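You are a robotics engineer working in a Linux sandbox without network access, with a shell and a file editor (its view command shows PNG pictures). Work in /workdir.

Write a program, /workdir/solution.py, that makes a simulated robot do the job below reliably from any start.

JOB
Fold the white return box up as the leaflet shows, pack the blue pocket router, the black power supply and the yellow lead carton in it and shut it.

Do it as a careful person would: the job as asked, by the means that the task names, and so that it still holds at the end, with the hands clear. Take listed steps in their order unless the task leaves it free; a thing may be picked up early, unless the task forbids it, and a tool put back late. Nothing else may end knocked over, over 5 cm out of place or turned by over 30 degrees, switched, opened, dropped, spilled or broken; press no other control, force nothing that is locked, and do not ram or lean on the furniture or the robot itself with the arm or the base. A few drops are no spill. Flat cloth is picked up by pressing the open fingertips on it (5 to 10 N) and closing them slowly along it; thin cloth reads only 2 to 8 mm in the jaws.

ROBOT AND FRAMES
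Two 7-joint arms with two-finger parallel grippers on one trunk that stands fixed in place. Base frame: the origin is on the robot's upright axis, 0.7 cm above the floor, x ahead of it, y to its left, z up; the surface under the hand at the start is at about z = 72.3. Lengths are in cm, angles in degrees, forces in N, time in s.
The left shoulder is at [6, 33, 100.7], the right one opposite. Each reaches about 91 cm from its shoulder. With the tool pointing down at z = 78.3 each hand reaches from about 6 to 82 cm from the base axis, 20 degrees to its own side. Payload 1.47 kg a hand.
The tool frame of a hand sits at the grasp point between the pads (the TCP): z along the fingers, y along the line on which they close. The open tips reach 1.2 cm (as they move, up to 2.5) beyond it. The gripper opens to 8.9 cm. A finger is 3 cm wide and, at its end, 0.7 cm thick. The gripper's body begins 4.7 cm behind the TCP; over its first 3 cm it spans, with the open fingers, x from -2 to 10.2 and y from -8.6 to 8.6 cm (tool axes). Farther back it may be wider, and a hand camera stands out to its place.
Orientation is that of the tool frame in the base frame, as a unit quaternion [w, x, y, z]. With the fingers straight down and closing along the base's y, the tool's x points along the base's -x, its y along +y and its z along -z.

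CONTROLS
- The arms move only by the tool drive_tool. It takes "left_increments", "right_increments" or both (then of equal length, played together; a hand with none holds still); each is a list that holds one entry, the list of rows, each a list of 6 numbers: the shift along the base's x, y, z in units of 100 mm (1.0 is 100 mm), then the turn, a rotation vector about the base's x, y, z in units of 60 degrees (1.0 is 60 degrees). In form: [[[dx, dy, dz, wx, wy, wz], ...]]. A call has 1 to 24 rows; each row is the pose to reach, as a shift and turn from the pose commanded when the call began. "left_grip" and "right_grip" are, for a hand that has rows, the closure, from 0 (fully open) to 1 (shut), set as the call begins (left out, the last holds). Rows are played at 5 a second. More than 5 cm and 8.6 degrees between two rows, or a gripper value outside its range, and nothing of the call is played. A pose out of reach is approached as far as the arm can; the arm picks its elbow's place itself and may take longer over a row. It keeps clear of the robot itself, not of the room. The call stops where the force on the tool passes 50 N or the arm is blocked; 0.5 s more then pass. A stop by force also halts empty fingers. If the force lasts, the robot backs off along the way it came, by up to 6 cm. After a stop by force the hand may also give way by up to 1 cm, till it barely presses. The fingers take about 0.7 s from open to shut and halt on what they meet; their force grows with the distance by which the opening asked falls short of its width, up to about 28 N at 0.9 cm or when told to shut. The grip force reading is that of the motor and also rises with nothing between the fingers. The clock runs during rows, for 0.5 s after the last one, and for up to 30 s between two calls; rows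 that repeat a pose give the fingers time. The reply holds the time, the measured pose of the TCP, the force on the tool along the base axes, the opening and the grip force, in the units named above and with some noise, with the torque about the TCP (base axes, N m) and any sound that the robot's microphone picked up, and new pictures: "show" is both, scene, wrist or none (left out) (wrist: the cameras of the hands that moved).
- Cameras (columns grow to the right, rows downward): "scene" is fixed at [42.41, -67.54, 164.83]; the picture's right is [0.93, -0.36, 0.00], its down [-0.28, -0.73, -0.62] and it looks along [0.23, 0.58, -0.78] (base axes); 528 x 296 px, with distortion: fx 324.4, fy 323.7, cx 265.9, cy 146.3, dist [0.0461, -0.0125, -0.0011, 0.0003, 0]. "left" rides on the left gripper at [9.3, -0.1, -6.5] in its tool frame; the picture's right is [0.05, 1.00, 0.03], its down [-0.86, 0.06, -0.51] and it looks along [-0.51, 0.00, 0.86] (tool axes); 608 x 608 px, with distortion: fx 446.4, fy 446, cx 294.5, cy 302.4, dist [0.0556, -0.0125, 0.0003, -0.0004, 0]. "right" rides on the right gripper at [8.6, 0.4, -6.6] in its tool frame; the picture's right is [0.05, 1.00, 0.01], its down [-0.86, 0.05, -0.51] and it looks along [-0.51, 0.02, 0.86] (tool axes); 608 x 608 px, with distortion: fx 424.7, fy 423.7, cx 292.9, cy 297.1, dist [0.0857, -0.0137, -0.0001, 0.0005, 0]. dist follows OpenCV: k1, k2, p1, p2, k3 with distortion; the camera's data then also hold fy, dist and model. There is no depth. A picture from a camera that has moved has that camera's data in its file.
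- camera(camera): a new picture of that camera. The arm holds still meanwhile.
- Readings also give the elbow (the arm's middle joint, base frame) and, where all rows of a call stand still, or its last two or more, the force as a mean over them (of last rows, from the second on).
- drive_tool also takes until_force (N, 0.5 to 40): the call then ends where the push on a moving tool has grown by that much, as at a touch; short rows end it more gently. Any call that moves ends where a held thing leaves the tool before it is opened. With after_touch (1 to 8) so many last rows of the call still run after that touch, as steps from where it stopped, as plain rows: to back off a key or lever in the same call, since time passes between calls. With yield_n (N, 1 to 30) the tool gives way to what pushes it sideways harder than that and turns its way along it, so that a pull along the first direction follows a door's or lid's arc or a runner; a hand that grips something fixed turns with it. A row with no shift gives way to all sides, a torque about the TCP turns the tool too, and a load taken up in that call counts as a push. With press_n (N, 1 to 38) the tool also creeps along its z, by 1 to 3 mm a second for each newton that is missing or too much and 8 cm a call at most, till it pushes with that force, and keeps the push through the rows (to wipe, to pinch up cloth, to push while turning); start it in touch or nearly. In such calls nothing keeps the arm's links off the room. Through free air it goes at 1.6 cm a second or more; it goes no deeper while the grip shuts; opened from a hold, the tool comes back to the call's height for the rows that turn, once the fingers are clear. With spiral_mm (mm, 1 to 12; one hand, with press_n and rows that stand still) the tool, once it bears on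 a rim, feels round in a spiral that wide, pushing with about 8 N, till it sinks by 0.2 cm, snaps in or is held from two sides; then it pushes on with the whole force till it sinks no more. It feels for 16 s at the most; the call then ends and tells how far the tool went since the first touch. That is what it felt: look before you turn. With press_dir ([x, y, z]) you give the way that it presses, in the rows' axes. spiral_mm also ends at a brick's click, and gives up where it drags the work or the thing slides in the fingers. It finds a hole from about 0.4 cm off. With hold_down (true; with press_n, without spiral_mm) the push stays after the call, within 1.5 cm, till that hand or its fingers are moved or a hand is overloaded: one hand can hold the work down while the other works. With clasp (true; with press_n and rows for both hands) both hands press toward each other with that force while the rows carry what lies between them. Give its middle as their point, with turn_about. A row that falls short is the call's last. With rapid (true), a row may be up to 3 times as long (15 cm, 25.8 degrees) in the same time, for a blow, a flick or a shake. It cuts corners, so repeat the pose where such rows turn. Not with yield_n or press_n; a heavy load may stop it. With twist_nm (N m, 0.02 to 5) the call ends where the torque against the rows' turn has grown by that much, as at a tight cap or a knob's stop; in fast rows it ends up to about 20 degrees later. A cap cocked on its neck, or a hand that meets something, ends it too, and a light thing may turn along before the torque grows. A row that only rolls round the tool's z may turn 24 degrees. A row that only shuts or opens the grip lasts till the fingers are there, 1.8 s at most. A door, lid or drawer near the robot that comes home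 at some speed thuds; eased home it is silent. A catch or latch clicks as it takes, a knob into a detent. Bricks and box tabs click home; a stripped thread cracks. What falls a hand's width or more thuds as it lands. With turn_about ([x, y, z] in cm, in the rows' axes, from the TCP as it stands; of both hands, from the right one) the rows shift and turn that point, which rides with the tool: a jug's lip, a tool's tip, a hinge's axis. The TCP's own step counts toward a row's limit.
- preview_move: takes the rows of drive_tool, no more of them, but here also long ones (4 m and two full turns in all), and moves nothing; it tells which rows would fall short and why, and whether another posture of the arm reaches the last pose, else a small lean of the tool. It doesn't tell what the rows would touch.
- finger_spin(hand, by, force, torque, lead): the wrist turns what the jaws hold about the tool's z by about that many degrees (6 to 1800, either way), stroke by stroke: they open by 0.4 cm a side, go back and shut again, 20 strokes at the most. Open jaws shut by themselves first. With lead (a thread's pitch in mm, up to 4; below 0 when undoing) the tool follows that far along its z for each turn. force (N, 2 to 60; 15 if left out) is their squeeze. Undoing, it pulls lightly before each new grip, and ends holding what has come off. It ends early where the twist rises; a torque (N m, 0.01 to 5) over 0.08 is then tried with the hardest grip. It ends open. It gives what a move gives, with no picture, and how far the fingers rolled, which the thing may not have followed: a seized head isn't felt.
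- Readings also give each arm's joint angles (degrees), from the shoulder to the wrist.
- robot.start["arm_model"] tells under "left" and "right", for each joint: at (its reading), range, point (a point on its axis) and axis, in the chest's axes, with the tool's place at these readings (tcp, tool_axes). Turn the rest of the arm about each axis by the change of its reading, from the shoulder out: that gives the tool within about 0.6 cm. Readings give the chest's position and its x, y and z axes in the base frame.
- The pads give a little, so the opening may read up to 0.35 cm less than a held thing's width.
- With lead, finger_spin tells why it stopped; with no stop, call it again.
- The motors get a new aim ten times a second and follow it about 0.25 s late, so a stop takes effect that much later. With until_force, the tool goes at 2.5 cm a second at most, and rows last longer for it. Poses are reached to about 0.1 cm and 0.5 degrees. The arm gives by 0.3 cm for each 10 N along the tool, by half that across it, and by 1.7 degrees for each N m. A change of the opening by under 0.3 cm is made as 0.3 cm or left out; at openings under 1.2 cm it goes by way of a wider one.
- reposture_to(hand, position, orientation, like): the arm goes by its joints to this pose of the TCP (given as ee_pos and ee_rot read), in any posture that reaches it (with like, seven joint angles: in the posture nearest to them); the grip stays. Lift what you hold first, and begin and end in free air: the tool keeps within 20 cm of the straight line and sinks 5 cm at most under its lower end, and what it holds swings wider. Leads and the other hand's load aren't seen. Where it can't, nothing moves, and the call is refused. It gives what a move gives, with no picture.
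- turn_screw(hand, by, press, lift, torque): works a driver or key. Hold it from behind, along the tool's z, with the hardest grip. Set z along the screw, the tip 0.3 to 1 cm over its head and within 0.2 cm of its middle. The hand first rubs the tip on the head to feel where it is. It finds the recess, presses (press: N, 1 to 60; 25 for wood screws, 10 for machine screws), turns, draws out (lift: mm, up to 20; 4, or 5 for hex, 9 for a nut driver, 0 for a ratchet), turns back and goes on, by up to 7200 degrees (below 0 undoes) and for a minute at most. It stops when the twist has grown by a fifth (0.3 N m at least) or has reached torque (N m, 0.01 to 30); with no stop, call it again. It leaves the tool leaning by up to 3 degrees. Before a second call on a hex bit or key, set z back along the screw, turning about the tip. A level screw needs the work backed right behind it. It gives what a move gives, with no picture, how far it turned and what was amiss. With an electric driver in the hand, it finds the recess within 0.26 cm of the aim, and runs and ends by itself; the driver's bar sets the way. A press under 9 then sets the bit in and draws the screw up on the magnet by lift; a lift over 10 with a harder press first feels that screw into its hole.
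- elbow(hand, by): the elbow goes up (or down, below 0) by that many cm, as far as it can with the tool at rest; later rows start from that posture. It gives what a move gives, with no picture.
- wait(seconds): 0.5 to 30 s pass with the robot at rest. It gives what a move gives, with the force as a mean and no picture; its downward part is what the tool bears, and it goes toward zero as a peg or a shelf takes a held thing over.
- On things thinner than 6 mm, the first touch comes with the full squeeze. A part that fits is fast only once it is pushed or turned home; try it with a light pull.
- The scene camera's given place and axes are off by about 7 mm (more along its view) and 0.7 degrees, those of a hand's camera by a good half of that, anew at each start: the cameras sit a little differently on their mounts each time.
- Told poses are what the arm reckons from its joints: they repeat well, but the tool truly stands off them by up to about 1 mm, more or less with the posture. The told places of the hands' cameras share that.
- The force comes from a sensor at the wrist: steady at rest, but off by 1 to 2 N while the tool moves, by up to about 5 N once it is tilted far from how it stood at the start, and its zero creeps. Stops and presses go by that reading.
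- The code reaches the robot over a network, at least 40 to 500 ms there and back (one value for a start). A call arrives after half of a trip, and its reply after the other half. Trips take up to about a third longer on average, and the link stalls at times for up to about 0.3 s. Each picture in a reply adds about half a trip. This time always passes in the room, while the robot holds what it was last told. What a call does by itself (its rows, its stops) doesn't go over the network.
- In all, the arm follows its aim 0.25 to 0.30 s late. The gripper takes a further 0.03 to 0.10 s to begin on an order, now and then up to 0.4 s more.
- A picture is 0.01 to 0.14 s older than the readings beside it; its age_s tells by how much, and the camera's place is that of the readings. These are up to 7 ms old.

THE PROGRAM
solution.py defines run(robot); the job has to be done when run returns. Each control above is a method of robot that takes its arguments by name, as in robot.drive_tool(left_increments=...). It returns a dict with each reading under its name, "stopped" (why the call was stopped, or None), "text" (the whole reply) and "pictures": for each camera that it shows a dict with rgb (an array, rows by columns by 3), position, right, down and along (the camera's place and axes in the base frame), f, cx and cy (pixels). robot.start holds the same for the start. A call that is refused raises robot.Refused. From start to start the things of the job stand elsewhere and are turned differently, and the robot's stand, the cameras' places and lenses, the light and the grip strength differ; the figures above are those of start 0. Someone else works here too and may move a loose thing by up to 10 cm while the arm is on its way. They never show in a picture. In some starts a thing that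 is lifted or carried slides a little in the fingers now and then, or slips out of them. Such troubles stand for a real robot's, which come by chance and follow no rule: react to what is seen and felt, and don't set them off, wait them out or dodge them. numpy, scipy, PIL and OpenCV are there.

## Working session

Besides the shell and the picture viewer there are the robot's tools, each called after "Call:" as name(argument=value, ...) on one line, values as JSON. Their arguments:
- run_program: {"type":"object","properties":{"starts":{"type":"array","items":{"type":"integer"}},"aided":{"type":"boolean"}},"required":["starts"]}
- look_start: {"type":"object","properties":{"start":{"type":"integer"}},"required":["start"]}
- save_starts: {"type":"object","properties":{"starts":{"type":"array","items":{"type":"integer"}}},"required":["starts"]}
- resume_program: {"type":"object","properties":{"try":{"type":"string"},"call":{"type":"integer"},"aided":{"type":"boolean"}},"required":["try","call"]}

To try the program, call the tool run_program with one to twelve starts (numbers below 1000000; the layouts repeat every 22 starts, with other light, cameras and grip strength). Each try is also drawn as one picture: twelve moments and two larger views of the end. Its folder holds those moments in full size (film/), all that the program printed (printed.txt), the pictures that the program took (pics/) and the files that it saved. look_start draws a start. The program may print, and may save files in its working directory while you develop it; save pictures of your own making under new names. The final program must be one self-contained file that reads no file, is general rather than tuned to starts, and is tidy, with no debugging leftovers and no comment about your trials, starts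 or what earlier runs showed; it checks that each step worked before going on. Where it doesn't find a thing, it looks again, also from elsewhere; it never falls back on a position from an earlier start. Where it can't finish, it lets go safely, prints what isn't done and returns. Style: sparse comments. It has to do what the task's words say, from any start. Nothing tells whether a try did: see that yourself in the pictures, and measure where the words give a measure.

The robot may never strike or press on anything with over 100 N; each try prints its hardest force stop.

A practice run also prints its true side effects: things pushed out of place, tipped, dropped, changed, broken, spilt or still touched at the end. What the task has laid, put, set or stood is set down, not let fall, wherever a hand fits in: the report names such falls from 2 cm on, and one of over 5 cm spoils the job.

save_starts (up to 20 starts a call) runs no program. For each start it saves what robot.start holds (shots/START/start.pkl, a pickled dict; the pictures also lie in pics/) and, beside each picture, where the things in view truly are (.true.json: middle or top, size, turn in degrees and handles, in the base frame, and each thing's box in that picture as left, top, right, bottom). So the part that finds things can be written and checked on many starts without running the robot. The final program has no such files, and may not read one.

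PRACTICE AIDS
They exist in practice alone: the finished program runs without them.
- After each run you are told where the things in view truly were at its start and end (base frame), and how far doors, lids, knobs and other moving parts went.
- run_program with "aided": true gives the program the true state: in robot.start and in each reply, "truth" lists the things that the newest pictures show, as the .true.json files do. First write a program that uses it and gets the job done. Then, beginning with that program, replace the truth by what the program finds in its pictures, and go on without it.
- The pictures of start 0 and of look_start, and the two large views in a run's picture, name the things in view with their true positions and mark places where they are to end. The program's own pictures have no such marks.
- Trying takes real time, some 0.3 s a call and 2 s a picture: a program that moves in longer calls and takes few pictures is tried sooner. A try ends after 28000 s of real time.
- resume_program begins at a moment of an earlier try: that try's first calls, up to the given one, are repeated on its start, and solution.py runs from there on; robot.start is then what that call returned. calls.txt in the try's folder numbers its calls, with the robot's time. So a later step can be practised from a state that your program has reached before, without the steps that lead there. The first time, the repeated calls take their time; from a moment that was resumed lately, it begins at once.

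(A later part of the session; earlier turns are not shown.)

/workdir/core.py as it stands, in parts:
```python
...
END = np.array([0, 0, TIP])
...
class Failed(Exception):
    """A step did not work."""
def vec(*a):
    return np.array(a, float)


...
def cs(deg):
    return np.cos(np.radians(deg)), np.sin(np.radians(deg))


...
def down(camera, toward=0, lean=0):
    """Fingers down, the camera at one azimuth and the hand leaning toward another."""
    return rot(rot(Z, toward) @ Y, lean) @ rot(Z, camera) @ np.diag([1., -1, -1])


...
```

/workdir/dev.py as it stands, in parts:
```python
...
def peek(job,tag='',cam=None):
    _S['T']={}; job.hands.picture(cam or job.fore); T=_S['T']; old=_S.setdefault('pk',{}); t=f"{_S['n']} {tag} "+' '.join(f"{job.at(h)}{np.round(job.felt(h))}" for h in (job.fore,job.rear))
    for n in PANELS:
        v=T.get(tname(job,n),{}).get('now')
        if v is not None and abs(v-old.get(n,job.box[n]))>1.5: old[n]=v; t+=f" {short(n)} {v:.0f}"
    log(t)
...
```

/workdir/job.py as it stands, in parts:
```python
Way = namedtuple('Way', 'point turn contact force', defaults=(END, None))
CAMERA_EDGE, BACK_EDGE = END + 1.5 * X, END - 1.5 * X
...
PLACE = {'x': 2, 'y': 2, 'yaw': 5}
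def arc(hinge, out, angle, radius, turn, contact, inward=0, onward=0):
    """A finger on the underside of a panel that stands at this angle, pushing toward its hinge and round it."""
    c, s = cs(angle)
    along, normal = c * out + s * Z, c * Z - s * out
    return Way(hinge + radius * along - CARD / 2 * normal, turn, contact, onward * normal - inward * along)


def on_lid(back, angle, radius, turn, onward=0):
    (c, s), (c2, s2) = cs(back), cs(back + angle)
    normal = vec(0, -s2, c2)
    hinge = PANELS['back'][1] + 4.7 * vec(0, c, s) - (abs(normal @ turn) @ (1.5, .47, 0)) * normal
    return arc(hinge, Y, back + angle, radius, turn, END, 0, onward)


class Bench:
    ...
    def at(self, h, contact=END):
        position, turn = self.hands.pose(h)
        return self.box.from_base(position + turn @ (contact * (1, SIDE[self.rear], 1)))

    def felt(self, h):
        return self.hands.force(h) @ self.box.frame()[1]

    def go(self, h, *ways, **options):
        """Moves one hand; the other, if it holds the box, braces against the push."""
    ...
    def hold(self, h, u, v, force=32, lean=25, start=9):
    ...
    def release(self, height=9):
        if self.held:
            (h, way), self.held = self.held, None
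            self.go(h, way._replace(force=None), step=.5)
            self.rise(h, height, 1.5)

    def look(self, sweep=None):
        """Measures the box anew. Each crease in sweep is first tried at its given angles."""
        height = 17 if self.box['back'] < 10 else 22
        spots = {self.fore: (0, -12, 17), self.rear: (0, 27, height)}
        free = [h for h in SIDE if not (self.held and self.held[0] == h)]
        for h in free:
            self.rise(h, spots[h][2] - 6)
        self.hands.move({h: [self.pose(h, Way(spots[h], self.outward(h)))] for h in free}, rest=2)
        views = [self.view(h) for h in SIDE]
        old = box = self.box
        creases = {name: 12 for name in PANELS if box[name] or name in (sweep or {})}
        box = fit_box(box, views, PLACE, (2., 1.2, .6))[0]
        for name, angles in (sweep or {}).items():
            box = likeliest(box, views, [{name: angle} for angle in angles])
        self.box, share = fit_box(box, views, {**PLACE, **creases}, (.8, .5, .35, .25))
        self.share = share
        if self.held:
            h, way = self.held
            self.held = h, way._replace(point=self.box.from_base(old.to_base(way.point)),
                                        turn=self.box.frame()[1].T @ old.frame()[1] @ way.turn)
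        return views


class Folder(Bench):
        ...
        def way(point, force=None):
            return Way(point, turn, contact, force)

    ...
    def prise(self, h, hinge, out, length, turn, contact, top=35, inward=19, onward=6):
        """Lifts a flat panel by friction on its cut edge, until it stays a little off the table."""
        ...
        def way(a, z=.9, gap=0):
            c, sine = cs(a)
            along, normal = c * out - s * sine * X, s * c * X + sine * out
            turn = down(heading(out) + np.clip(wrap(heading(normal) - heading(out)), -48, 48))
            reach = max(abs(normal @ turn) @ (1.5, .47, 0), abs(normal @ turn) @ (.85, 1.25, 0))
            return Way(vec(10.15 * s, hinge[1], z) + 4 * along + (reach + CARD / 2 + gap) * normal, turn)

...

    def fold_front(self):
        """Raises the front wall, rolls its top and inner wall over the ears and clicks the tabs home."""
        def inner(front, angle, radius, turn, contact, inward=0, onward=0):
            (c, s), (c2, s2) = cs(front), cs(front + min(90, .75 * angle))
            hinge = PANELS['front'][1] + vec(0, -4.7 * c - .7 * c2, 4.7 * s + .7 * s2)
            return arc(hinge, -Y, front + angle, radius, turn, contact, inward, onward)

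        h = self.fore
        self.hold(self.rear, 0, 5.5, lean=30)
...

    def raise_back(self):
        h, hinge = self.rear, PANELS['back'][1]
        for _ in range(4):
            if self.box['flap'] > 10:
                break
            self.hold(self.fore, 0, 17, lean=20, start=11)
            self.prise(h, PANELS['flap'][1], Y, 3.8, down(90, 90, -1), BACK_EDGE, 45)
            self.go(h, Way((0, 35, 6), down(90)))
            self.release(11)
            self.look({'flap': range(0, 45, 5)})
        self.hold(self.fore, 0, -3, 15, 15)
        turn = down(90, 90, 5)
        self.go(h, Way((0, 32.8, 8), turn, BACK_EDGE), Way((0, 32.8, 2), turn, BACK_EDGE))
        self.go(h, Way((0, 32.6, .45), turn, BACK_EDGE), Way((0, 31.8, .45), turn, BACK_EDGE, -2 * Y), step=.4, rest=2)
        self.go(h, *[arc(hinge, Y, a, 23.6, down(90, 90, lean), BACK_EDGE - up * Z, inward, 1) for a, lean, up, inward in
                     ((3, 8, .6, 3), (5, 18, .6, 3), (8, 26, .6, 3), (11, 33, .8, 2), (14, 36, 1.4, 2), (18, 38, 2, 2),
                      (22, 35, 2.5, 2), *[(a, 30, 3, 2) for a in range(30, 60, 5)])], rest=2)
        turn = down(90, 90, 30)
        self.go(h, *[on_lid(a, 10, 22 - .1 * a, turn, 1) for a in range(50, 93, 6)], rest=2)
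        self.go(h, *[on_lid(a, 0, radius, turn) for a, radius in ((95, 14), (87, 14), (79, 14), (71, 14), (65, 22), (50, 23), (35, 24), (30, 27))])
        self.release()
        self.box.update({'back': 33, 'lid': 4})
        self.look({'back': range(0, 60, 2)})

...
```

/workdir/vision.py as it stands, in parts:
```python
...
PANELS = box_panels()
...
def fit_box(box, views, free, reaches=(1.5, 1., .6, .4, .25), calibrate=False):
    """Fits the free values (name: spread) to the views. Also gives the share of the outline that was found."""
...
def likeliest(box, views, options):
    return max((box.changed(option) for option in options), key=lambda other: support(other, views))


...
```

```bash
cd /workdir && python3 - <<'E'
import re
s=open('job.py').read()
a=s.index("    def fold_front(self)"); b=s.index("    def raise_back")
s=s[:a]+'''    def raise_front(self):
        h, turn = self.fore, down(-90)
        if self.box['front'] > 30:
            leaning, contact = down(-90, -90, 30), BACK_EDGE - Z
            ways = [arc(PANELS['front'][1], -Y, a, 4.85, leaning, contact, 0, 2) for a in range(42, 91, 6)]
            self.go(h, *[Way(ways[0].point + (0, -1.5, z), leaning, contact) for z in (7, 0)], step=2)
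            self.go(h, *ways, Way((0, -8.3, 4.9), leaning, BACK_EDGE, 2 * Y), Way((0, -7.8, 5.7), leaning, BACK_EDGE, 2 * Y),
                    Way((0, -7.9, 5.55), leaning, END, vec(0, 3, -5)), Way((0, -7.8, 5.3), down(-90, -90, 10), END, vec(0, 2, -14)), step=.5)
            return
        front, bend = self.box['front'], self.box['top'] + self.box['inner']
        leaning, contact = down(-90, -90, 12), BACK_EDGE - Z
        entry = on_inner_wall(front, bend, 4.55, leaning, contact)
        self.go(h, *[entry._replace(point=entry.point + (0, -1.2, z)) for z in (7, 0)], step=2)
        steps = [(front, bend, 12, 3, 0), (3, 28, 12, 3, 1), (10, 38, 12, 3, 2), (20, 48, 9, 2, 2), (30, 48, 6, 2, 2), (40, 48, 3, 2, 2)]
        self.go(h, *[on_inner_wall(a, b, 4.55, down(-90, -90, lean), contact, inward, onward)
                     for a, b, lean, inward, onward in steps if 2 * a + b >= 2 * front + bend], step=.6)
        self.go(h, *[on_inner_wall(a, 50, 3.55, turn, BACK_EDGE, 0, 2) for a in (50, 60, 70, 80, 86)], rest=2)
        self.go(h, *[on_inner_wall(89, a, radius, turn, BACK_EDGE, 0, push) for a, radius, push in
                     ((50, 2.5, 3), (50, 1.4, 4), (60, 1.2, 7), (70, 1.2, 9), (80, 1.2, 10), (90, 1.2, 10))], step=.3)

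    def tuck_inner_wall(self):
        """Its tabs scrape over the floor of the box, so the finger lifts as it pushes."""
        h, turn = self.fore, down(-90, 90, 1)
        bend = 85 + .85 * self.box['inner']
        self.go(h, on_inner_wall(90, bend, 0, turn, CAMERA_EDGE),
                *[on_inner_wall(90, max(a, bend), radius, turn, CAMERA_EDGE, 0, 4) for a, radius in
                  ((0, 2), (105, 2.6), (120, 3.4), (135, 3.6), (145, 3.8), (153, 4.2))], step=.5)
        peek(self)
        for push in (14, 19, 23):
            self.go(h, Way((0, -5.4, .9), turn, CAMERA_EDGE), Way((0, -5.4, .36), turn, CAMERA_EDGE, -4 * Y), step=.3, rest=2)
            for z in (.36, .42, .5, .58, .66, .8, 1., 1.2):
                self.go(h, Way((0, self.at(h, CAMERA_EDGE)[1] - .1, z), turn, CAMERA_EDGE, push * vec(0, -1, .35)), step=.3, rest=2)
                peek(self)
                if self.at(h, CAMERA_EDGE)[1] < -7.2:
                    return

    def fold_front(self):
        """Raises the front wall, rolls its top and inner wall over the ears and clicks the tabs home."""
        h, turn = self.fore, down(-90)
        home = {'front': 90, 'top': 92, 'inner': 87, **{(name, s): 90 for name in ('side', 'front ear') for s in (1, -1)}}
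        for _ in range(8):
            self.hold(self.rear, 0, 5.5, lean=30)
            if 2 * self.box['front'] + self.box['top'] + self.box['inner'] < 17:
                self.prise(h, PANELS['top'][1], -Y, 5.22, turn, BACK_EDGE, 60, 14, 4)
                self.release()
                self.look(angles('top', 0, 40))
                continue
            self.raise_front()
            peek(self,'raised')
            self.hands.heard = ''
            self.go(h, Way((0, -7.75, 5), turn, END, -20 * Z), step=.3, rest=3)
            peek(self,'pressed')
            self.tuck_inner_wall()
            self.go(h, *[Way(p, turn) for p in ((0, -3, 2), (0, -1, 6), (0, -1, 9), (0, -7.8, 9), (0, -7.8, 5.8))], step=2)
            peek(self)
            self.go(h, Way((0, -7.8, 5.05), turn, END, -22 * Z), step=.3, rest=3)
            firm = self.felt(h)[2] > 14
            self.go(h, Way((0, -7.8, 6), turn), step=.6)
            self.release()
            if firm and 'click' in self.hands.heard:
                self.box.update(home)
                self.look()
                return
            self.look([{'front': a, 'top': b, 'inner': c} for a in range(0, 70, 10) for b, c in ((20, 0), (30, 10), (50, 30), (35, 65))])
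        raise Failed('the front wall does not click home')

'''+s[b:]
s=s.replace("def on_lid(",'''def on_inner_wall(front, angle, radius, turn, contact, inward=0, onward=0):
    (c, s), (c2, s2) = cs(front), cs(front + min(90, .75 * angle))
    hinge = PANELS['front'][1] + 4.7 * vec(0, -c, s) + .7 * vec(0, -c2, s2)
    return arc(hinge, -Y, front + angle, radius, turn, contact, inward, onward)


def angles(name, low, high, step=5):
    return [{name: angle} for angle in range(low, high + 1, step)]


def on_lid(''',1)
s=re.sub(r"self\.look\(\{('?\w+'?): range\((-?\d+), (\d+), (\d+)\)\}\)",lambda m:f"self.look(angles({m[1]}, {m[2]}, {m[3]}"+("" if m[4]=='5' else ', '+m[4])+"))",s)
s=s.replace('''    def look(self, sweep=None):
        """Measures the box anew. Each crease in sweep is first tried at its given angles."""''','''    def look(self, options=({},)):
        """Measures the box anew, starting from the likeliest of these crease angles."""''')
s=s.replace('''        old = box = self.box
        creases = {name: 12 for name in PANELS if box[name] or name in (sweep or {})}
        box = fit_box(box, views, PLACE, (2., 1.2, .6))[0]
        for name, angles in (sweep or {}).items():
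            box = likeliest(box, views, [{name: angle} for angle in angles])
''','''        old = self.box
        box = likeliest(fit_box(old, views, PLACE, (2., 1.2, .6))[0], views, options)
        creases = {name: 12 for name in PANELS if box[name]}
''')
open('job.py','w').write(s)
E
grep -n "self.look(" job.py | cut -c1-110; ./B 046 203 'job.look([{"front": a, "top": b, "inner": c} for a in range(0, 70, 10) for b, c in ((20, 0), (30, 10), (50, 30), (35, 65))])
job.fold_front()
job.raise_back()
job.fold_lid_edges()
job.pack_all()
job.shut_lid()'
```

```text
275:            self.look(angles(name, 0, 110))
299:            self.look(angles(name, -15, 125))
308:        self.look()
355:                self.look(angles('top', 0, 40))
371:                self.look()
373:            self.look([{'front': a, 'top': b, 'inner': c} for a in range(0, 70, 10) for b, c in ((20, 0), 
385:            self.look(angles('flap', 0, 45))
398:        self.look(angles('back', 0, 60, 2))
409:            self.look()
415:                self.look(angles(name, 0, 120))
418:        self.look()
420:        self.look(angles('flap', 0, 100))
425:        self.look(angles('back', 10, 50, 2))
455:        self.look(angles('lid', 40, 100, 3))
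```

Call:
resume_program(try="046_start7", call=203, aided=true)

```text
start 7: the program ran to its end; ended at 654 s after 87 calls; force stops 1, the hardest at 63 N; side effects: return box is still touched; return box roll is still touched; return box inner is still touched; picture: runs/047_start7/film.png
truly, at the start (base frame, cm): white return box middle [55.1, -11.3, 72.9], turned 3.0 degrees; blue pocket router middle [51.0, -36.8, 73.8], turned 72.0 degrees; white return box inside top [55.1, -11.1, 73.1], turned 3.0 degrees; black power supply middle [58.2, 32.3, 73.9], turned -36.0 degrees; yellow lead carton middle [66.0, -35.7, 73.9], turned 14.0 degrees; white return box left lid wing middle [42.6, 8.9, 72.9], turned to 0.0 degrees (shut 90.0, open 0.0); white return box lid middle [54.1, 9.2, 72.9], turned to 0.0 degrees (shut 90.0, open 0.0); white return box left back ear middle [42.1, -1.5, 72.9], turned to 0.0 degrees (shut 90.0, open 0.0); white return box back wall middle [54.6, -0.8, 72.9], turned to -0.0 degrees (shut 90.0, open 0.0); white return box lid flap middle [53.6, 18.7, 72.9], turned to 0.0 degrees (shut 90.0, open 0.0); white return box left side middle [42.6, -12.0, 72.9], turned to 0.0 degrees (shut 90.0, open 0.0); white return box right lid wing middle [65.6, 10.1, 72.9], turned to 0.0 degrees (shut 90.0, open 0.0); white return box right back ear middle [67.1, -0.2, 72.9], turned to 0.0 degrees (shut 90.0, open 0.0); white return box left front ear middle [43.2, -22.7, 72.9], turned to -0.0 degrees (shut 90.0, open 0.0); white return box inner wall middle [55.9, -27.1, 72.9], turned to 0.0 degrees (shut 90.0, open 0.0); white return box wall top middle [55.8, -24.5, 72.9], turned to -0.0 degrees (shut 90.0, open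 0.0)
truly, at the end (base frame, cm): white return box middle [51.6, -8.6, 72.9], turned 2.0 degrees; blue pocket router middle [49.4, -38.5, 73.8], turned 72.0 degrees; white return box inside top [51.6, -8.4, 73.1], turned 2.0 degrees; black power supply middle [60.0, 33.2, 73.9], turned -36.0 degrees; yellow lead carton middle [66.0, -35.7, 73.9], turned 14.0 degrees; white return box wall top middle [51.9, -18.8, 77.5], turned to 45.2 degrees (shut 90.0, open 0.0); white return box inner wall middle [51.8, -16.4, 78.0], turned to 67.3 degrees (shut 90.0, open 0.0); white return box front wall middle [51.9, -17.8, 75.1], turned to 62.6 degrees (shut 90.0, open 0.0); white return box back wall middle [51.2, 2.0, 73.0], turned to 0.1 degrees (shut 90.0, open 0.0); white return box right back ear middle [59.0, -0.7, 75.4], turned to 93.6 degrees (shut 90.0, open 0.0); white return box left back ear middle [43.7, -0.6, 75.4], turned to 82.6 degrees (shut 90.0, open 0.0); white return box right front ear middle [59.2, -16.3, 75.5], turned to 86.3 degrees (shut 90.0, open 0.0); white return box left front ear middle [44.5, -16.8, 75.5], turned to 86.3 degrees (shut 90.0, open 0.0); white return box right side middle [61.9, -8.2, 75.3], turned to 86.7 degrees (shut 90.0, open 0.0); white return box left side middle [41.3, -8.9, 75.3], turned to 86.7 degrees (shut 90.0, open 0.0); white return box lid middle [50.9, 12.0, 73.0], turned to -0.1 degrees (shut 90.0, open 0.0)
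truly, parts that move: white return box left lid wing turns from 90 (shut) to 0 (open) degrees: 0 at the start, 0 to 0 on the way, 0 at the end; white return box lid turns from 90 (shut) to 0 (open) degrees: 0 at the start, -0.4 to 0 on the way, -0.1 at the end; white return box left back ear turns from 90 (shut) to 0 (open) degrees: 0 at the start, 0 to 82.7 on the way, 82.6 at the end; white return box back wall turns from 90 (shut) to 0 (open) degrees: -0 at the start, -0 to 0.3 on the way, 0.1 at the end; white return box lid flap turns from 90 (shut) to 0 (open) degrees: 0 at the start, 0 to 0 on the way, 0 at the end; white return box left side turns from 90 (shut) to 0 (open) degrees: 0 at the start, 0 to 90.5 on the way, 86.7 at the end; white return box right lid wing turns from 90 (shut) to 0 (open) degrees: 0 at the start, 0 to 0 on the way, 0 at the end; white return box right back ear turns from 90 (shut) to 0 (open) degrees: 0 at the start, 0 to 93.7 on the way, 93.6 at the end
```

```bash
cd /workdir && ./L
```

```text
## runs/047_start7 290 654.3 s drive_tool
207 resumed t475 q0.92 (51.7,-9.2,92.0) front 46/47 top 41/38 inner 70/65 side+ 87/88 fear+ 90/85 bear+ 94 side- 87/88 fear- 90/85 bear- 84
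213 raised [-.13 -7.83 5.24][1. -5. 14.] [. 4.21 .94][-. 1. 33.] front 91 top 56 inner 64 fear+ 92 fear- 92
215 pressed [-.16 -7.71 5.14][-3. -2. 26.] [-. 4.2 .95][-. . 33.] top 71
217 [-.12 -4.12 1.02][-1. 2. 1.] [. 4.21 .95][-. -3. 32.] front 87 top 56 inner 97 side+ 90 fear+ 90 side- 90 fear- 90
220 [.01 -5.36 .43][-1. 3. .] [. 4.22 .95][-1. -9. 31.] front 90 top 58 inner 113
222 [.04 -5.97 .48][1. 10. .] [-. 4.25 .96][-1. -9. 31.] top 62 inner 118
224 [-.06 -7.87 5.83][-. -1. 1.] [. 4.26 .95][-. -. 33.] front 51 top 41 inner 72 side+ 88 fear+ 86 side- 88 fear- 86
233 fold_front t529 q0.92 (51.7,-9.1,92.0) front 54/50 inner 72/69
239 raised [-.13 -7.75 5.27][-2. -4. 14.] [.02 4.32 .93][-1. 3. 34.] front 91 top 54 inner 68 fear+ 91 fear- 91
241 pressed [-.13 -7.62 5.13][-1. -. 23.] [.03 4.32 .94][-. 1. 33.] top 73
243 [-.14 -4.19 1.12][. 1. 1.] [.03 4.33 .94][-1. -1. 34.] front 88 top 55 inner 101 side+ 90 side- 90
246 [-.04 -5.34 .48][-1. 2. -.] [.02 4.32 .95][-. -8. 32.] front 90 top 58 inner 114
248 [. -5.92 .5][1. 10. .] [.02 4.32 .95][-. -8. 32.] top 62 inner 118
250 [-.09 -7.86 5.86][-. -. .] [.03 4.32 .94][-. 1. 34.] front 52 top 42 inner 70 side+ 88 fear+ 86 side- 88 fear- 86
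259 fold_front t582 q0.89 (51.6,-9.0,91.9) top 44/41
265 raised [-.13 -7.77 5.28][-1. -3. 14.] [.02 4.19 .96][-. 1. 33.] front 91 top 57 fear+ 90 fear- 90
267 pressed [-.14 -7.62 5.09][-2. . 23.] [.02 4.2 .96][-1. -. 33.] top 75
269 [-.19 -4.13 1.04][-. 2. .] [.02 4.2 .97][-. -3. 32.] front 87 top 56 inner 98 side+ 90 side- 90
272 [.02 -5.46 .48][-1. 3. -1.] [.04 4.21 .96][-1. -9. 31.] front 90 top 60 inner 113
274 [-.01 -5.95 .52][-1. 10. .] [.06 4.23 .96][-1. -9. 31.] top 63 inner 117
276 [-.08 -7.85 5.82][-1. . 1.] [.06 4.23 .95][-1. -. 33.] front 52 top 43 inner 70 side+ 88 fear+ 86 side- 88 fear- 86
285 fold_front t635 q0.90 (51.6,-9.0,91.9)
 ! 290 raise_front:867 F[.09 -8.77 5.58][.2 -.4 3.5] B[-.02 4.4 1.01][-1.7 2.3 4.3] {stopped: stopped in row 14 (left hand): the force on the tool passed its limit at 63 N (the readings are from}
^^^^^^^^^^^^^^^^^^^^^^^^^^^^^^^^^^^^^^^^^^^^^^^^^^^^^^^^^
 Way((0, -7.9, 5.55), leaning, END, vec(0, 3, -5)), Way((0, -7.8, 5.3), down(-90, -90, 10), END, vec(0, 2, -14)), step=.5)
 ^^^^^^^^^^^^^^^^^^^^^^^^^^^^^^^^^^^^^^^^^^^^^^^^^^^^^^^^^^^^^^^^^^^^^^^^^^^^^^^^^^^^^^^^^^^^^^^^^^^^^^^^^^^^^^^^^^^^^^^^^
 File "solution.py", line 615, in go
 return self.hands.move(goals, **options)
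 ~~~~~~~~~~~~~~~^^^^^^^^^^^^^^^^^^
 File "solution.py", line 161, in move
 raise Failed(trouble)
<run_path>.Failed: stopped in row 14 (left hand): the force on the tool passed its limit at 63 N (the readings are from after the stop); the commanded pose is now the measured one
```

```bash
cd /workdir
sed -i 's/self.hold(self.rear, 0, 5.5, lean=30)/self.hold(self.rear, 0, 6.5, 30, 25)/; s/for _ in range(8):\n            self.hold/X/' job.py; python3 - <<'E'
s=open('/workdir/job.py').read()
s=s.replace("        for _ in range(8):\n            self.hold(self.rear, 0, 6.5","        for _ in range(2):\n            self.hold(self.rear, 0, 6.5")
open('/workdir/job.py','w').write(s)
E
./B 043 165 'job.fold_front()
job.raise_back()
job.fold_lid_edges()
job.pack_all()
job.shut_lid()'
```

```text
(no output)
```

Call:
resume_program(try="043_start7", call=165, aided=true)

```text
start 7: the program ran to its end; ended at 867 s after 226 calls; force stops 0; side effects: return box roll is still touched; return box lid is still touched; return box flap is still touched; picture: runs/048_start7/film.png
truly, at the start (base frame, cm): white return box middle [55.1, -11.3, 72.9], turned 3.0 degrees; blue pocket router middle [51.0, -36.8, 73.8], turned 72.0 degrees; white return box inside top [55.1, -11.1, 73.1], turned 3.0 degrees; black power supply middle [58.2, 32.3, 73.9], turned -36.0 degrees; yellow lead carton middle [66.0, -35.7, 73.9], turned 14.0 degrees; white return box left lid wing middle [42.6, 8.9, 72.9], turned to 0.0 degrees (shut 90.0, open 0.0); white return box lid middle [54.1, 9.2, 72.9], turned to 0.0 degrees (shut 90.0, open 0.0); white return box left back ear middle [42.1, -1.5, 72.9], turned to 0.0 degrees (shut 90.0, open 0.0); white return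 box back wall middle [54.6, -0.8, 72.9], turned to -0.0 degrees (shut 90.0, open 0.0); white return box lid flap middle [53.6, 18.7, 72.9], turned to 0.0 degrees (shut 90.0, open 0.0); white return box left side middle [42.6, -12.0, 72.9], turned to 0.0 degrees (shut 90.0, open 0.0); white return box right lid wing middle [65.6, 10.1, 72.9], turned to 0.0 degrees (shut 90.0, open 0.0); white return box right back ear middle [67.1, -0.2, 72.9], turned to 0.0 degrees (shut 90.0, open 0.0); white return box left front ear middle [43.2, -22.7, 72.9], turned to -0.0 degrees (shut 90.0, open 0.0); white return box inner wall middle [55.9, -27.1, 72.9], turned to 0.0 degrees (shut 90.0, open 0.0); white return box wall top middle [55.8, -24.5, 72.9], turned to -0.0 degrees (shut 90.0, open 0.0)
truly, at the end (base frame, cm): white return box middle [51.6, -9.3, 72.9], turned 2.0 degrees; blue pocket router middle [47.1, -9.5, 74.1], turned 2.0 degrees; black power supply middle [56.4, -12.0, 74.2], turned -88.0 degrees; yellow lead carton middle [55.6, -6.0, 74.2], turned 92.0 degrees; white return box wall top middle [51.9, -17.1, 77.7], turned to 88.5 degrees (shut 90.0, open 0.0); white return box lid middle [51.6, -7.9, 81.3], turned to 61.3 degrees (shut 90.0, open 0.0); white return box lid flap middle [51.8, -15.9, 83.4], turned to 78.8 degrees (shut 90.0, open 0.0); white return box front wall middle [51.9, -17.4, 75.3], turned to 89.3 degrees (shut 90.0, open 0.0); white return box inner wall middle [51.9, -16.7, 75.4], turned to 90.6 degrees (shut 90.0, open 0.0); white return box left front ear middle [44.6, -17.3, 75.3], turned to 89.6 degrees (shut 90.0, open 0.0); white return box right front ear middle [59.1, -16.9, 75.3], turned to 89.6 degrees (shut 90.0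, open 0.0); white return box right lid wing middle [60.9, -8.7, 79.8], turned to 102.7 degrees (shut 90.0, open 0.0); white return box left lid wing middle [42.2, -9.3, 79.8], turned to 98.4 degrees (shut 90.0, open 0.0); white return box back wall middle [51.4, -1.1, 75.3], turned to 90.6 degrees (shut 90.0, open 0.0); white return box left side middle [41.4, -9.6, 75.3], turned to 89.2 degrees (shut 90.0, open 0.0); white return box right side middle [61.8, -8.9, 75.3], turned to 90.0 degrees (shut 90.0, open 0.0)
truly, parts that move: white return box left lid wing turns from 90 (shut) to 0 (open) degrees: 0 at the start, 0 to 171.8 on the way, 98.4 at the end; white return box lid turns from 90 (shut) to 0 (open) degrees: 0 at the start, -0.3 to 63.9 on the way, 61.3 at the end; white return box left back ear turns from 90 (shut) to 0 (open) degrees: 0 at the start, 0 to 83.6 on the way, 82.7 at the end; white return box back wall turns from 90 (shut) to 0 (open) degrees: -0 at the start, -0 to 90.6 on the way, 90.6 at the end; white return box lid flap turns from 90 (shut) to 0 (open) degrees: 0 at the start, 0 to 122.7 on the way, 78.8 at the end; white return box left side turns from 90 (shut) to 0 (open) degrees: 0 at the start, 0 to 90.3 on the way, 89.2 at the end; white return box right lid wing turns from 90 (shut) to 0 (open) degrees: 0 at the start, 0 to 172 on the way, 102.7 at the end; white return box right back ear turns from 90 (shut) to 0 (open) degrees: 0 at the start, 0 to 93.7 on the way, 93.1 at the end
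```

```bash
cd /workdir && ./L
```

```text
## runs/048_start7 391 867.1 s drive_tool
181 fold_front t432 q0.84 (51.7,-9.2,92.0) top 24/8 inner 0/19 side+ 81/82 fear+ 81/83 bear+ 95 side- 84/85 fear- 82/84 bear- 84
188 raised [-.07 -7.79 5.41][-. 1. 14.] [.05 5.06 .85][1. -1. 30.] front 88 top 50 inner 41 fear+ 93 fear- 91
190 pressed [-.08 -7.78 5.18][-1. -. 26.] [.05 5.06 .85][2. -1. 29.] top 72 inner 24 side+ 86 side- 86
192 [-.09 -3.95 1.21][1. 2. 4.] [.05 5.07 .85][1. -3. 31.] front 90 top 98 inner 53 side+ 90 fear+ 91 side- 90
195 [-.12 -4.38 .36][. 9. -4.] [.05 5.07 .85][1. -10. 30.] inner 62 fear+ 90 fear- 90
197 [-.13 -4.36 .46][. 14. -4.] [.05 5.07 .86][. -11. 30.] top 96
199 [-.14 -4.41 .51][1. 14. -4.] [.04 5.07 .87][. -11. 30.] inner 65
201 [-.14 -4.48 .56][1. 14. -5.] [.04 5.06 .88][. -11. 31.] top 93 inner 67
203 [-.15 -4.7 .62][1. 13. -5.] [.03 5.06 .87][. -11. 31.] front 88 top 86 inner 77
205 [-.15 -4.87 .8][-. 12. -4.] [.03 5.06 .88][. -11. 31.] top 82 inner 83
207 [-.13 -5.06 .91][-. 12. -4.] [.02 5.06 .89][-. -11. 31.] top 78 inner 90 back 2
209 [-.14 -5.24 1.17][-. 12. -5.] [.02 5.08 .91][-. -10. 32.] top 75 inner 96
212 [-.05 -5.19 .43][-1. 10. -3.] [.03 5.15 .83][. -13. 29.]
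214 [. -5.98 .54][-1. 11. -2.] [.03 5.16 .83][. -13. 28.] top 72 inner 108
216 [-.13 -7.84 5.75][-1. -1. .] [.04 5.16 .81][-1. . 31.] top 78 inner 101
 ! 217 fold_front:916 F[-.29 -7.85 4.95][-4.5 -.6 23.1] B[.04 5.16 .81][-.3 . 29.8] {heard: click, click}
225 fold_front t510 q0.75 (51.7,-9.2,92.0) front 93/89 top 91/88 inner 87/91 side+ 89/90 fear+ 90/90 side- 89/90 fear- 90/90
240 raise_back t544 q0.76 (51.7,-9.2,92.0) flap 20/20 fear+ 98/90 fear- 98/90
254 raise_back t574 q0.70 (51.7,-9.2,92.0) back 31 lid 4/4
261 fold_lid_edges t590 q0.75 (51.6,-9.1,92.0) err[-.06 .05 -.03] base 29 back 0/29 lid 0/1 bear+ 93/93 bear- 85/83
277 fold_lid_edges t624 q0.71 (51.6,-9.1,91.9) err[-.02 . -.03] wing+ 16/19
287 fold_lid_edges t654 q0.77 (51.7,-9.1,92.0) err[-.01 .06 -.03] wing+ 102/103
294 fold_lid_edges t665 q0.78 (51.7,-9.1,92.0) err[-.01 .07 -.03]
304 fold_lid_edges t687 q0.75 (51.6,-9.0,91.9) err[-.02 .15 -.03] base 26 flap 24/21 wing- 98/98
311 fold_lid_edges t699 q0.82 (51.7,-9.0,91.9) err[-. .15 -.03] bear- 82/83
320 fold_lid_edges t714 q0.82 (51.6,-9.0,92.0) err[-.04 .1 -.03] flap 64/64 bear+ 90/93
327 fold_lid_edges t727 q0.78 (51.7,-9.2,92.0) base 0 back 26 lid 3/2
 331 blue True [49.01 -38.37] 162 [8.15 6.] err[-.39 .13] -0
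 346 black True [59.63 32.38] 53 [5.29 4.13] err[-.37 -.82] -1
 363 yello True [65.87 -35.45] 104 [8.94 4.74] err[-.13 .25] 0
380 pack_all t841 q0.78 (51.6,-9.2,92.0)
Traceback (most recent call last):
 File "solution.py", line 1307, in run
 if BLOB in globals(): resumed(restore(Spy(robot),BLOB))
 ~~~~~~~^^^^^^^^^^^^^^^^^^^^^^^^^^
 File "solution.py", line 1317, in resumed
 job.shut_lid()
 ~~~~~~~~~~~~^^
 File "solution.py", line 999, in shut_lid
 raise Failed(the lid jams)
<run_path>.Failed: the lid jams
```

```bash
cd /workdir; ./L 048 calls.log | awk '($1>=262 && $1<=272) || $1>=381'; sed -n 4,40p runs/040_start7/log.txt | sed "s/'//g; s/array//g; s/  */ /g; s/ (.*//; s/0.0 t.*//" | paste - - | cut -c1-150; ls runs/048_start7/film
```

```text
262 catch_edge:761 F[-2.99 19.23 .69][1. 1.6 31.] B[14.89 21.95 1.08][-.1 -.3 .4] 
263 catch_edge:764 F[-2.99 19.23 .69][1. 1.6 30.9] B[14.9 21.95 -.02][-.6 .6 2.] 
264 catch_edge:764 F[-2.99 19.23 .69][1.2 1.7 30.7] B[14.9 21.95 -.02][-1.4 .9 5.3] 
265 catch_edge:772 B[14.19 21.96 -.02][7.3 .3 2.7] 
266 catch_edge:776 F[-2.99 19.23 .7][-3.3 1.6 31.3] B[14.2 21.96 -.02][7.8 -.5 7.3] 
267 prise:783 F[-2.97 19.23 .68][-12.6 1.7 32.3] B[13.35 21.97 2.16][17.8 .4 6.5] 
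268 prise:785 F[-2.98 19.22 .69][.8 1.6 30.6] B[14.62 21.98 1.3][-.4 .3 .3] 
269 fold:806 F[-2.98 19.22 .69][.7 1.6 31.] B[14.86 21.96 .06][. .3 .3] 
270 fold:808 F[-2.98 19.22 .68][-3.1 .6 32.7] B[10.1 21.9 3.22][-.3 .2 .] 
271 fold:811 F[-2.98 19.22 .69][.7 1.5 30.9] B[7.01 21.98 .35][-.1 -.1 .1] 
272 fold:813 
381 shut_lid:986 F[-.11 -8.58 5.48][-.4 .1 -.] 
382 shut_lid:987 F[-.02 -8.45 4.76][.7 -2.7 17.] 
383 shut_lid:990 B[-.08 28.66 8.42][.2 .5 .6] 
384 shut_lid:991 B[-.06 26.05 6.99][. .2 .4] 
385 shut_lid:992 B[-.02 20.33 13.59][-. .1 .2] 
386 shut_lid:993 B[-.03 7.6 17.87][.5 .6 .1] 
387 shut_lid:994 B[-.02 -.22 11.75][.1 .5 1.3] 
388 shut_lid:997 F[-.04 -8.44 4.75][1.6 -2.3 16.6] B[-.01 -.85 10.3][.1 -.3 .6] 
389 shut_lid:997 F[-.04 -8.44 4.75][1.6 -2.2 16.7] B[-.02 -1.15 9.61][.5 .6 .1] 
390 shut_lid:997 F[-.03 -8.6 4.79][.1 -4.8 16.1] B[-.04 -1.06 9.75][-3.2 5.9 7.7] 
391 shut_lid:997 F[-. -8.64 4.81][.7 -4.3 16.2] B[-.03 -.99 9.89][-5.8 10.4 13.4] 
== {back wall: 27, front wall: 89, inner wall: 87, left back ear: 83, left front ear: 90, left side: 90, lid: 2, lid flap: 67, right back ear: 84, rig
 [-0.18 20.44 13.63] [ 0.17 -0.1 -0.34] 	== 57 {back wall: 49, front wall: 90, left lid wing: 90, lid: 6, right back ear: 86, right lid wing: 94}
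 [-0.12 7.64 17.99] [ 0.26 0.51 -0.14] 	== 90 {back wall: 87, left back ear: 89, lid: 12}
 [-0.14 -0.23 11.82] [-0.39 0.65 0.52] 	== 52 {back wall: 90, lid: 51}
[ 0.96 -2.84 18.72] [-0.16 -0.79 10.31] [0.44 0.07 1.39] 	== 60 {lid: 59}
[ 0.88 -2.89 18.74] [-0.14 -1.15 9.59] [0.64 0.17 0.53] 	== 65 {lid: 64}
[ 0.99 -3.93 17.31] [-0.14 -1.12 9.71] [-2.79 4.68 5.37] 	== 66 {front wall: 89, lid: 64, lid flap: 74}
[ 0.33 -3.5 19.26] [-0.15 -1.21 9.51] [-0.73 2.59 3.58] 	== 67 {lid: 65, lid flap: 89}
[ 0.74 -2.87 19.71] [-0.13 -1.43 9.01] [-0.33 2.05 2.28] 	== 70 {lid: 69, lid flap: 98}
[ 1.26 -2.7 20.26] [-0.12 -1.65 8.42] [-0.08 1.92 2.28] 	== 74 {lid: 73, lid flap: 101}
[ 1.28 -2.71 20.28] [-0.13 -1.89 7.74] [0.28 1.61 1.98] 	== 78 {lid: 77}
[ 1.36 -2.73 20.25] [-0.18 -1.98 7.29] [0.36 1.67 2.91] 	== 81 {lid: 80}
== {back wall: 88, lid: 83, lid flap: 93}	 [-0.17 -2.23 6.31] [0.47 0.46 0.72] 
== 86 {lid: 89, lid flap: 90}	 [-0.24 -2.28 5.57] [0.67 0.27 0.59] 
== 90 {lid: 94, lid flap: 86}	 [-0.19 -2.3 5.39] [-2.1 1.29 5.83] 
== 92 {lid: 94, lid flap: 85}	== free {}
== {}	
00_398s.png
01_420s.png
02_468s.png
03_496s.png
04_524s.png
05_583s.png
06_615s.png
07_683s.png
08_720s.png
09_759s.png
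10_842s.png
11_867s.png
```

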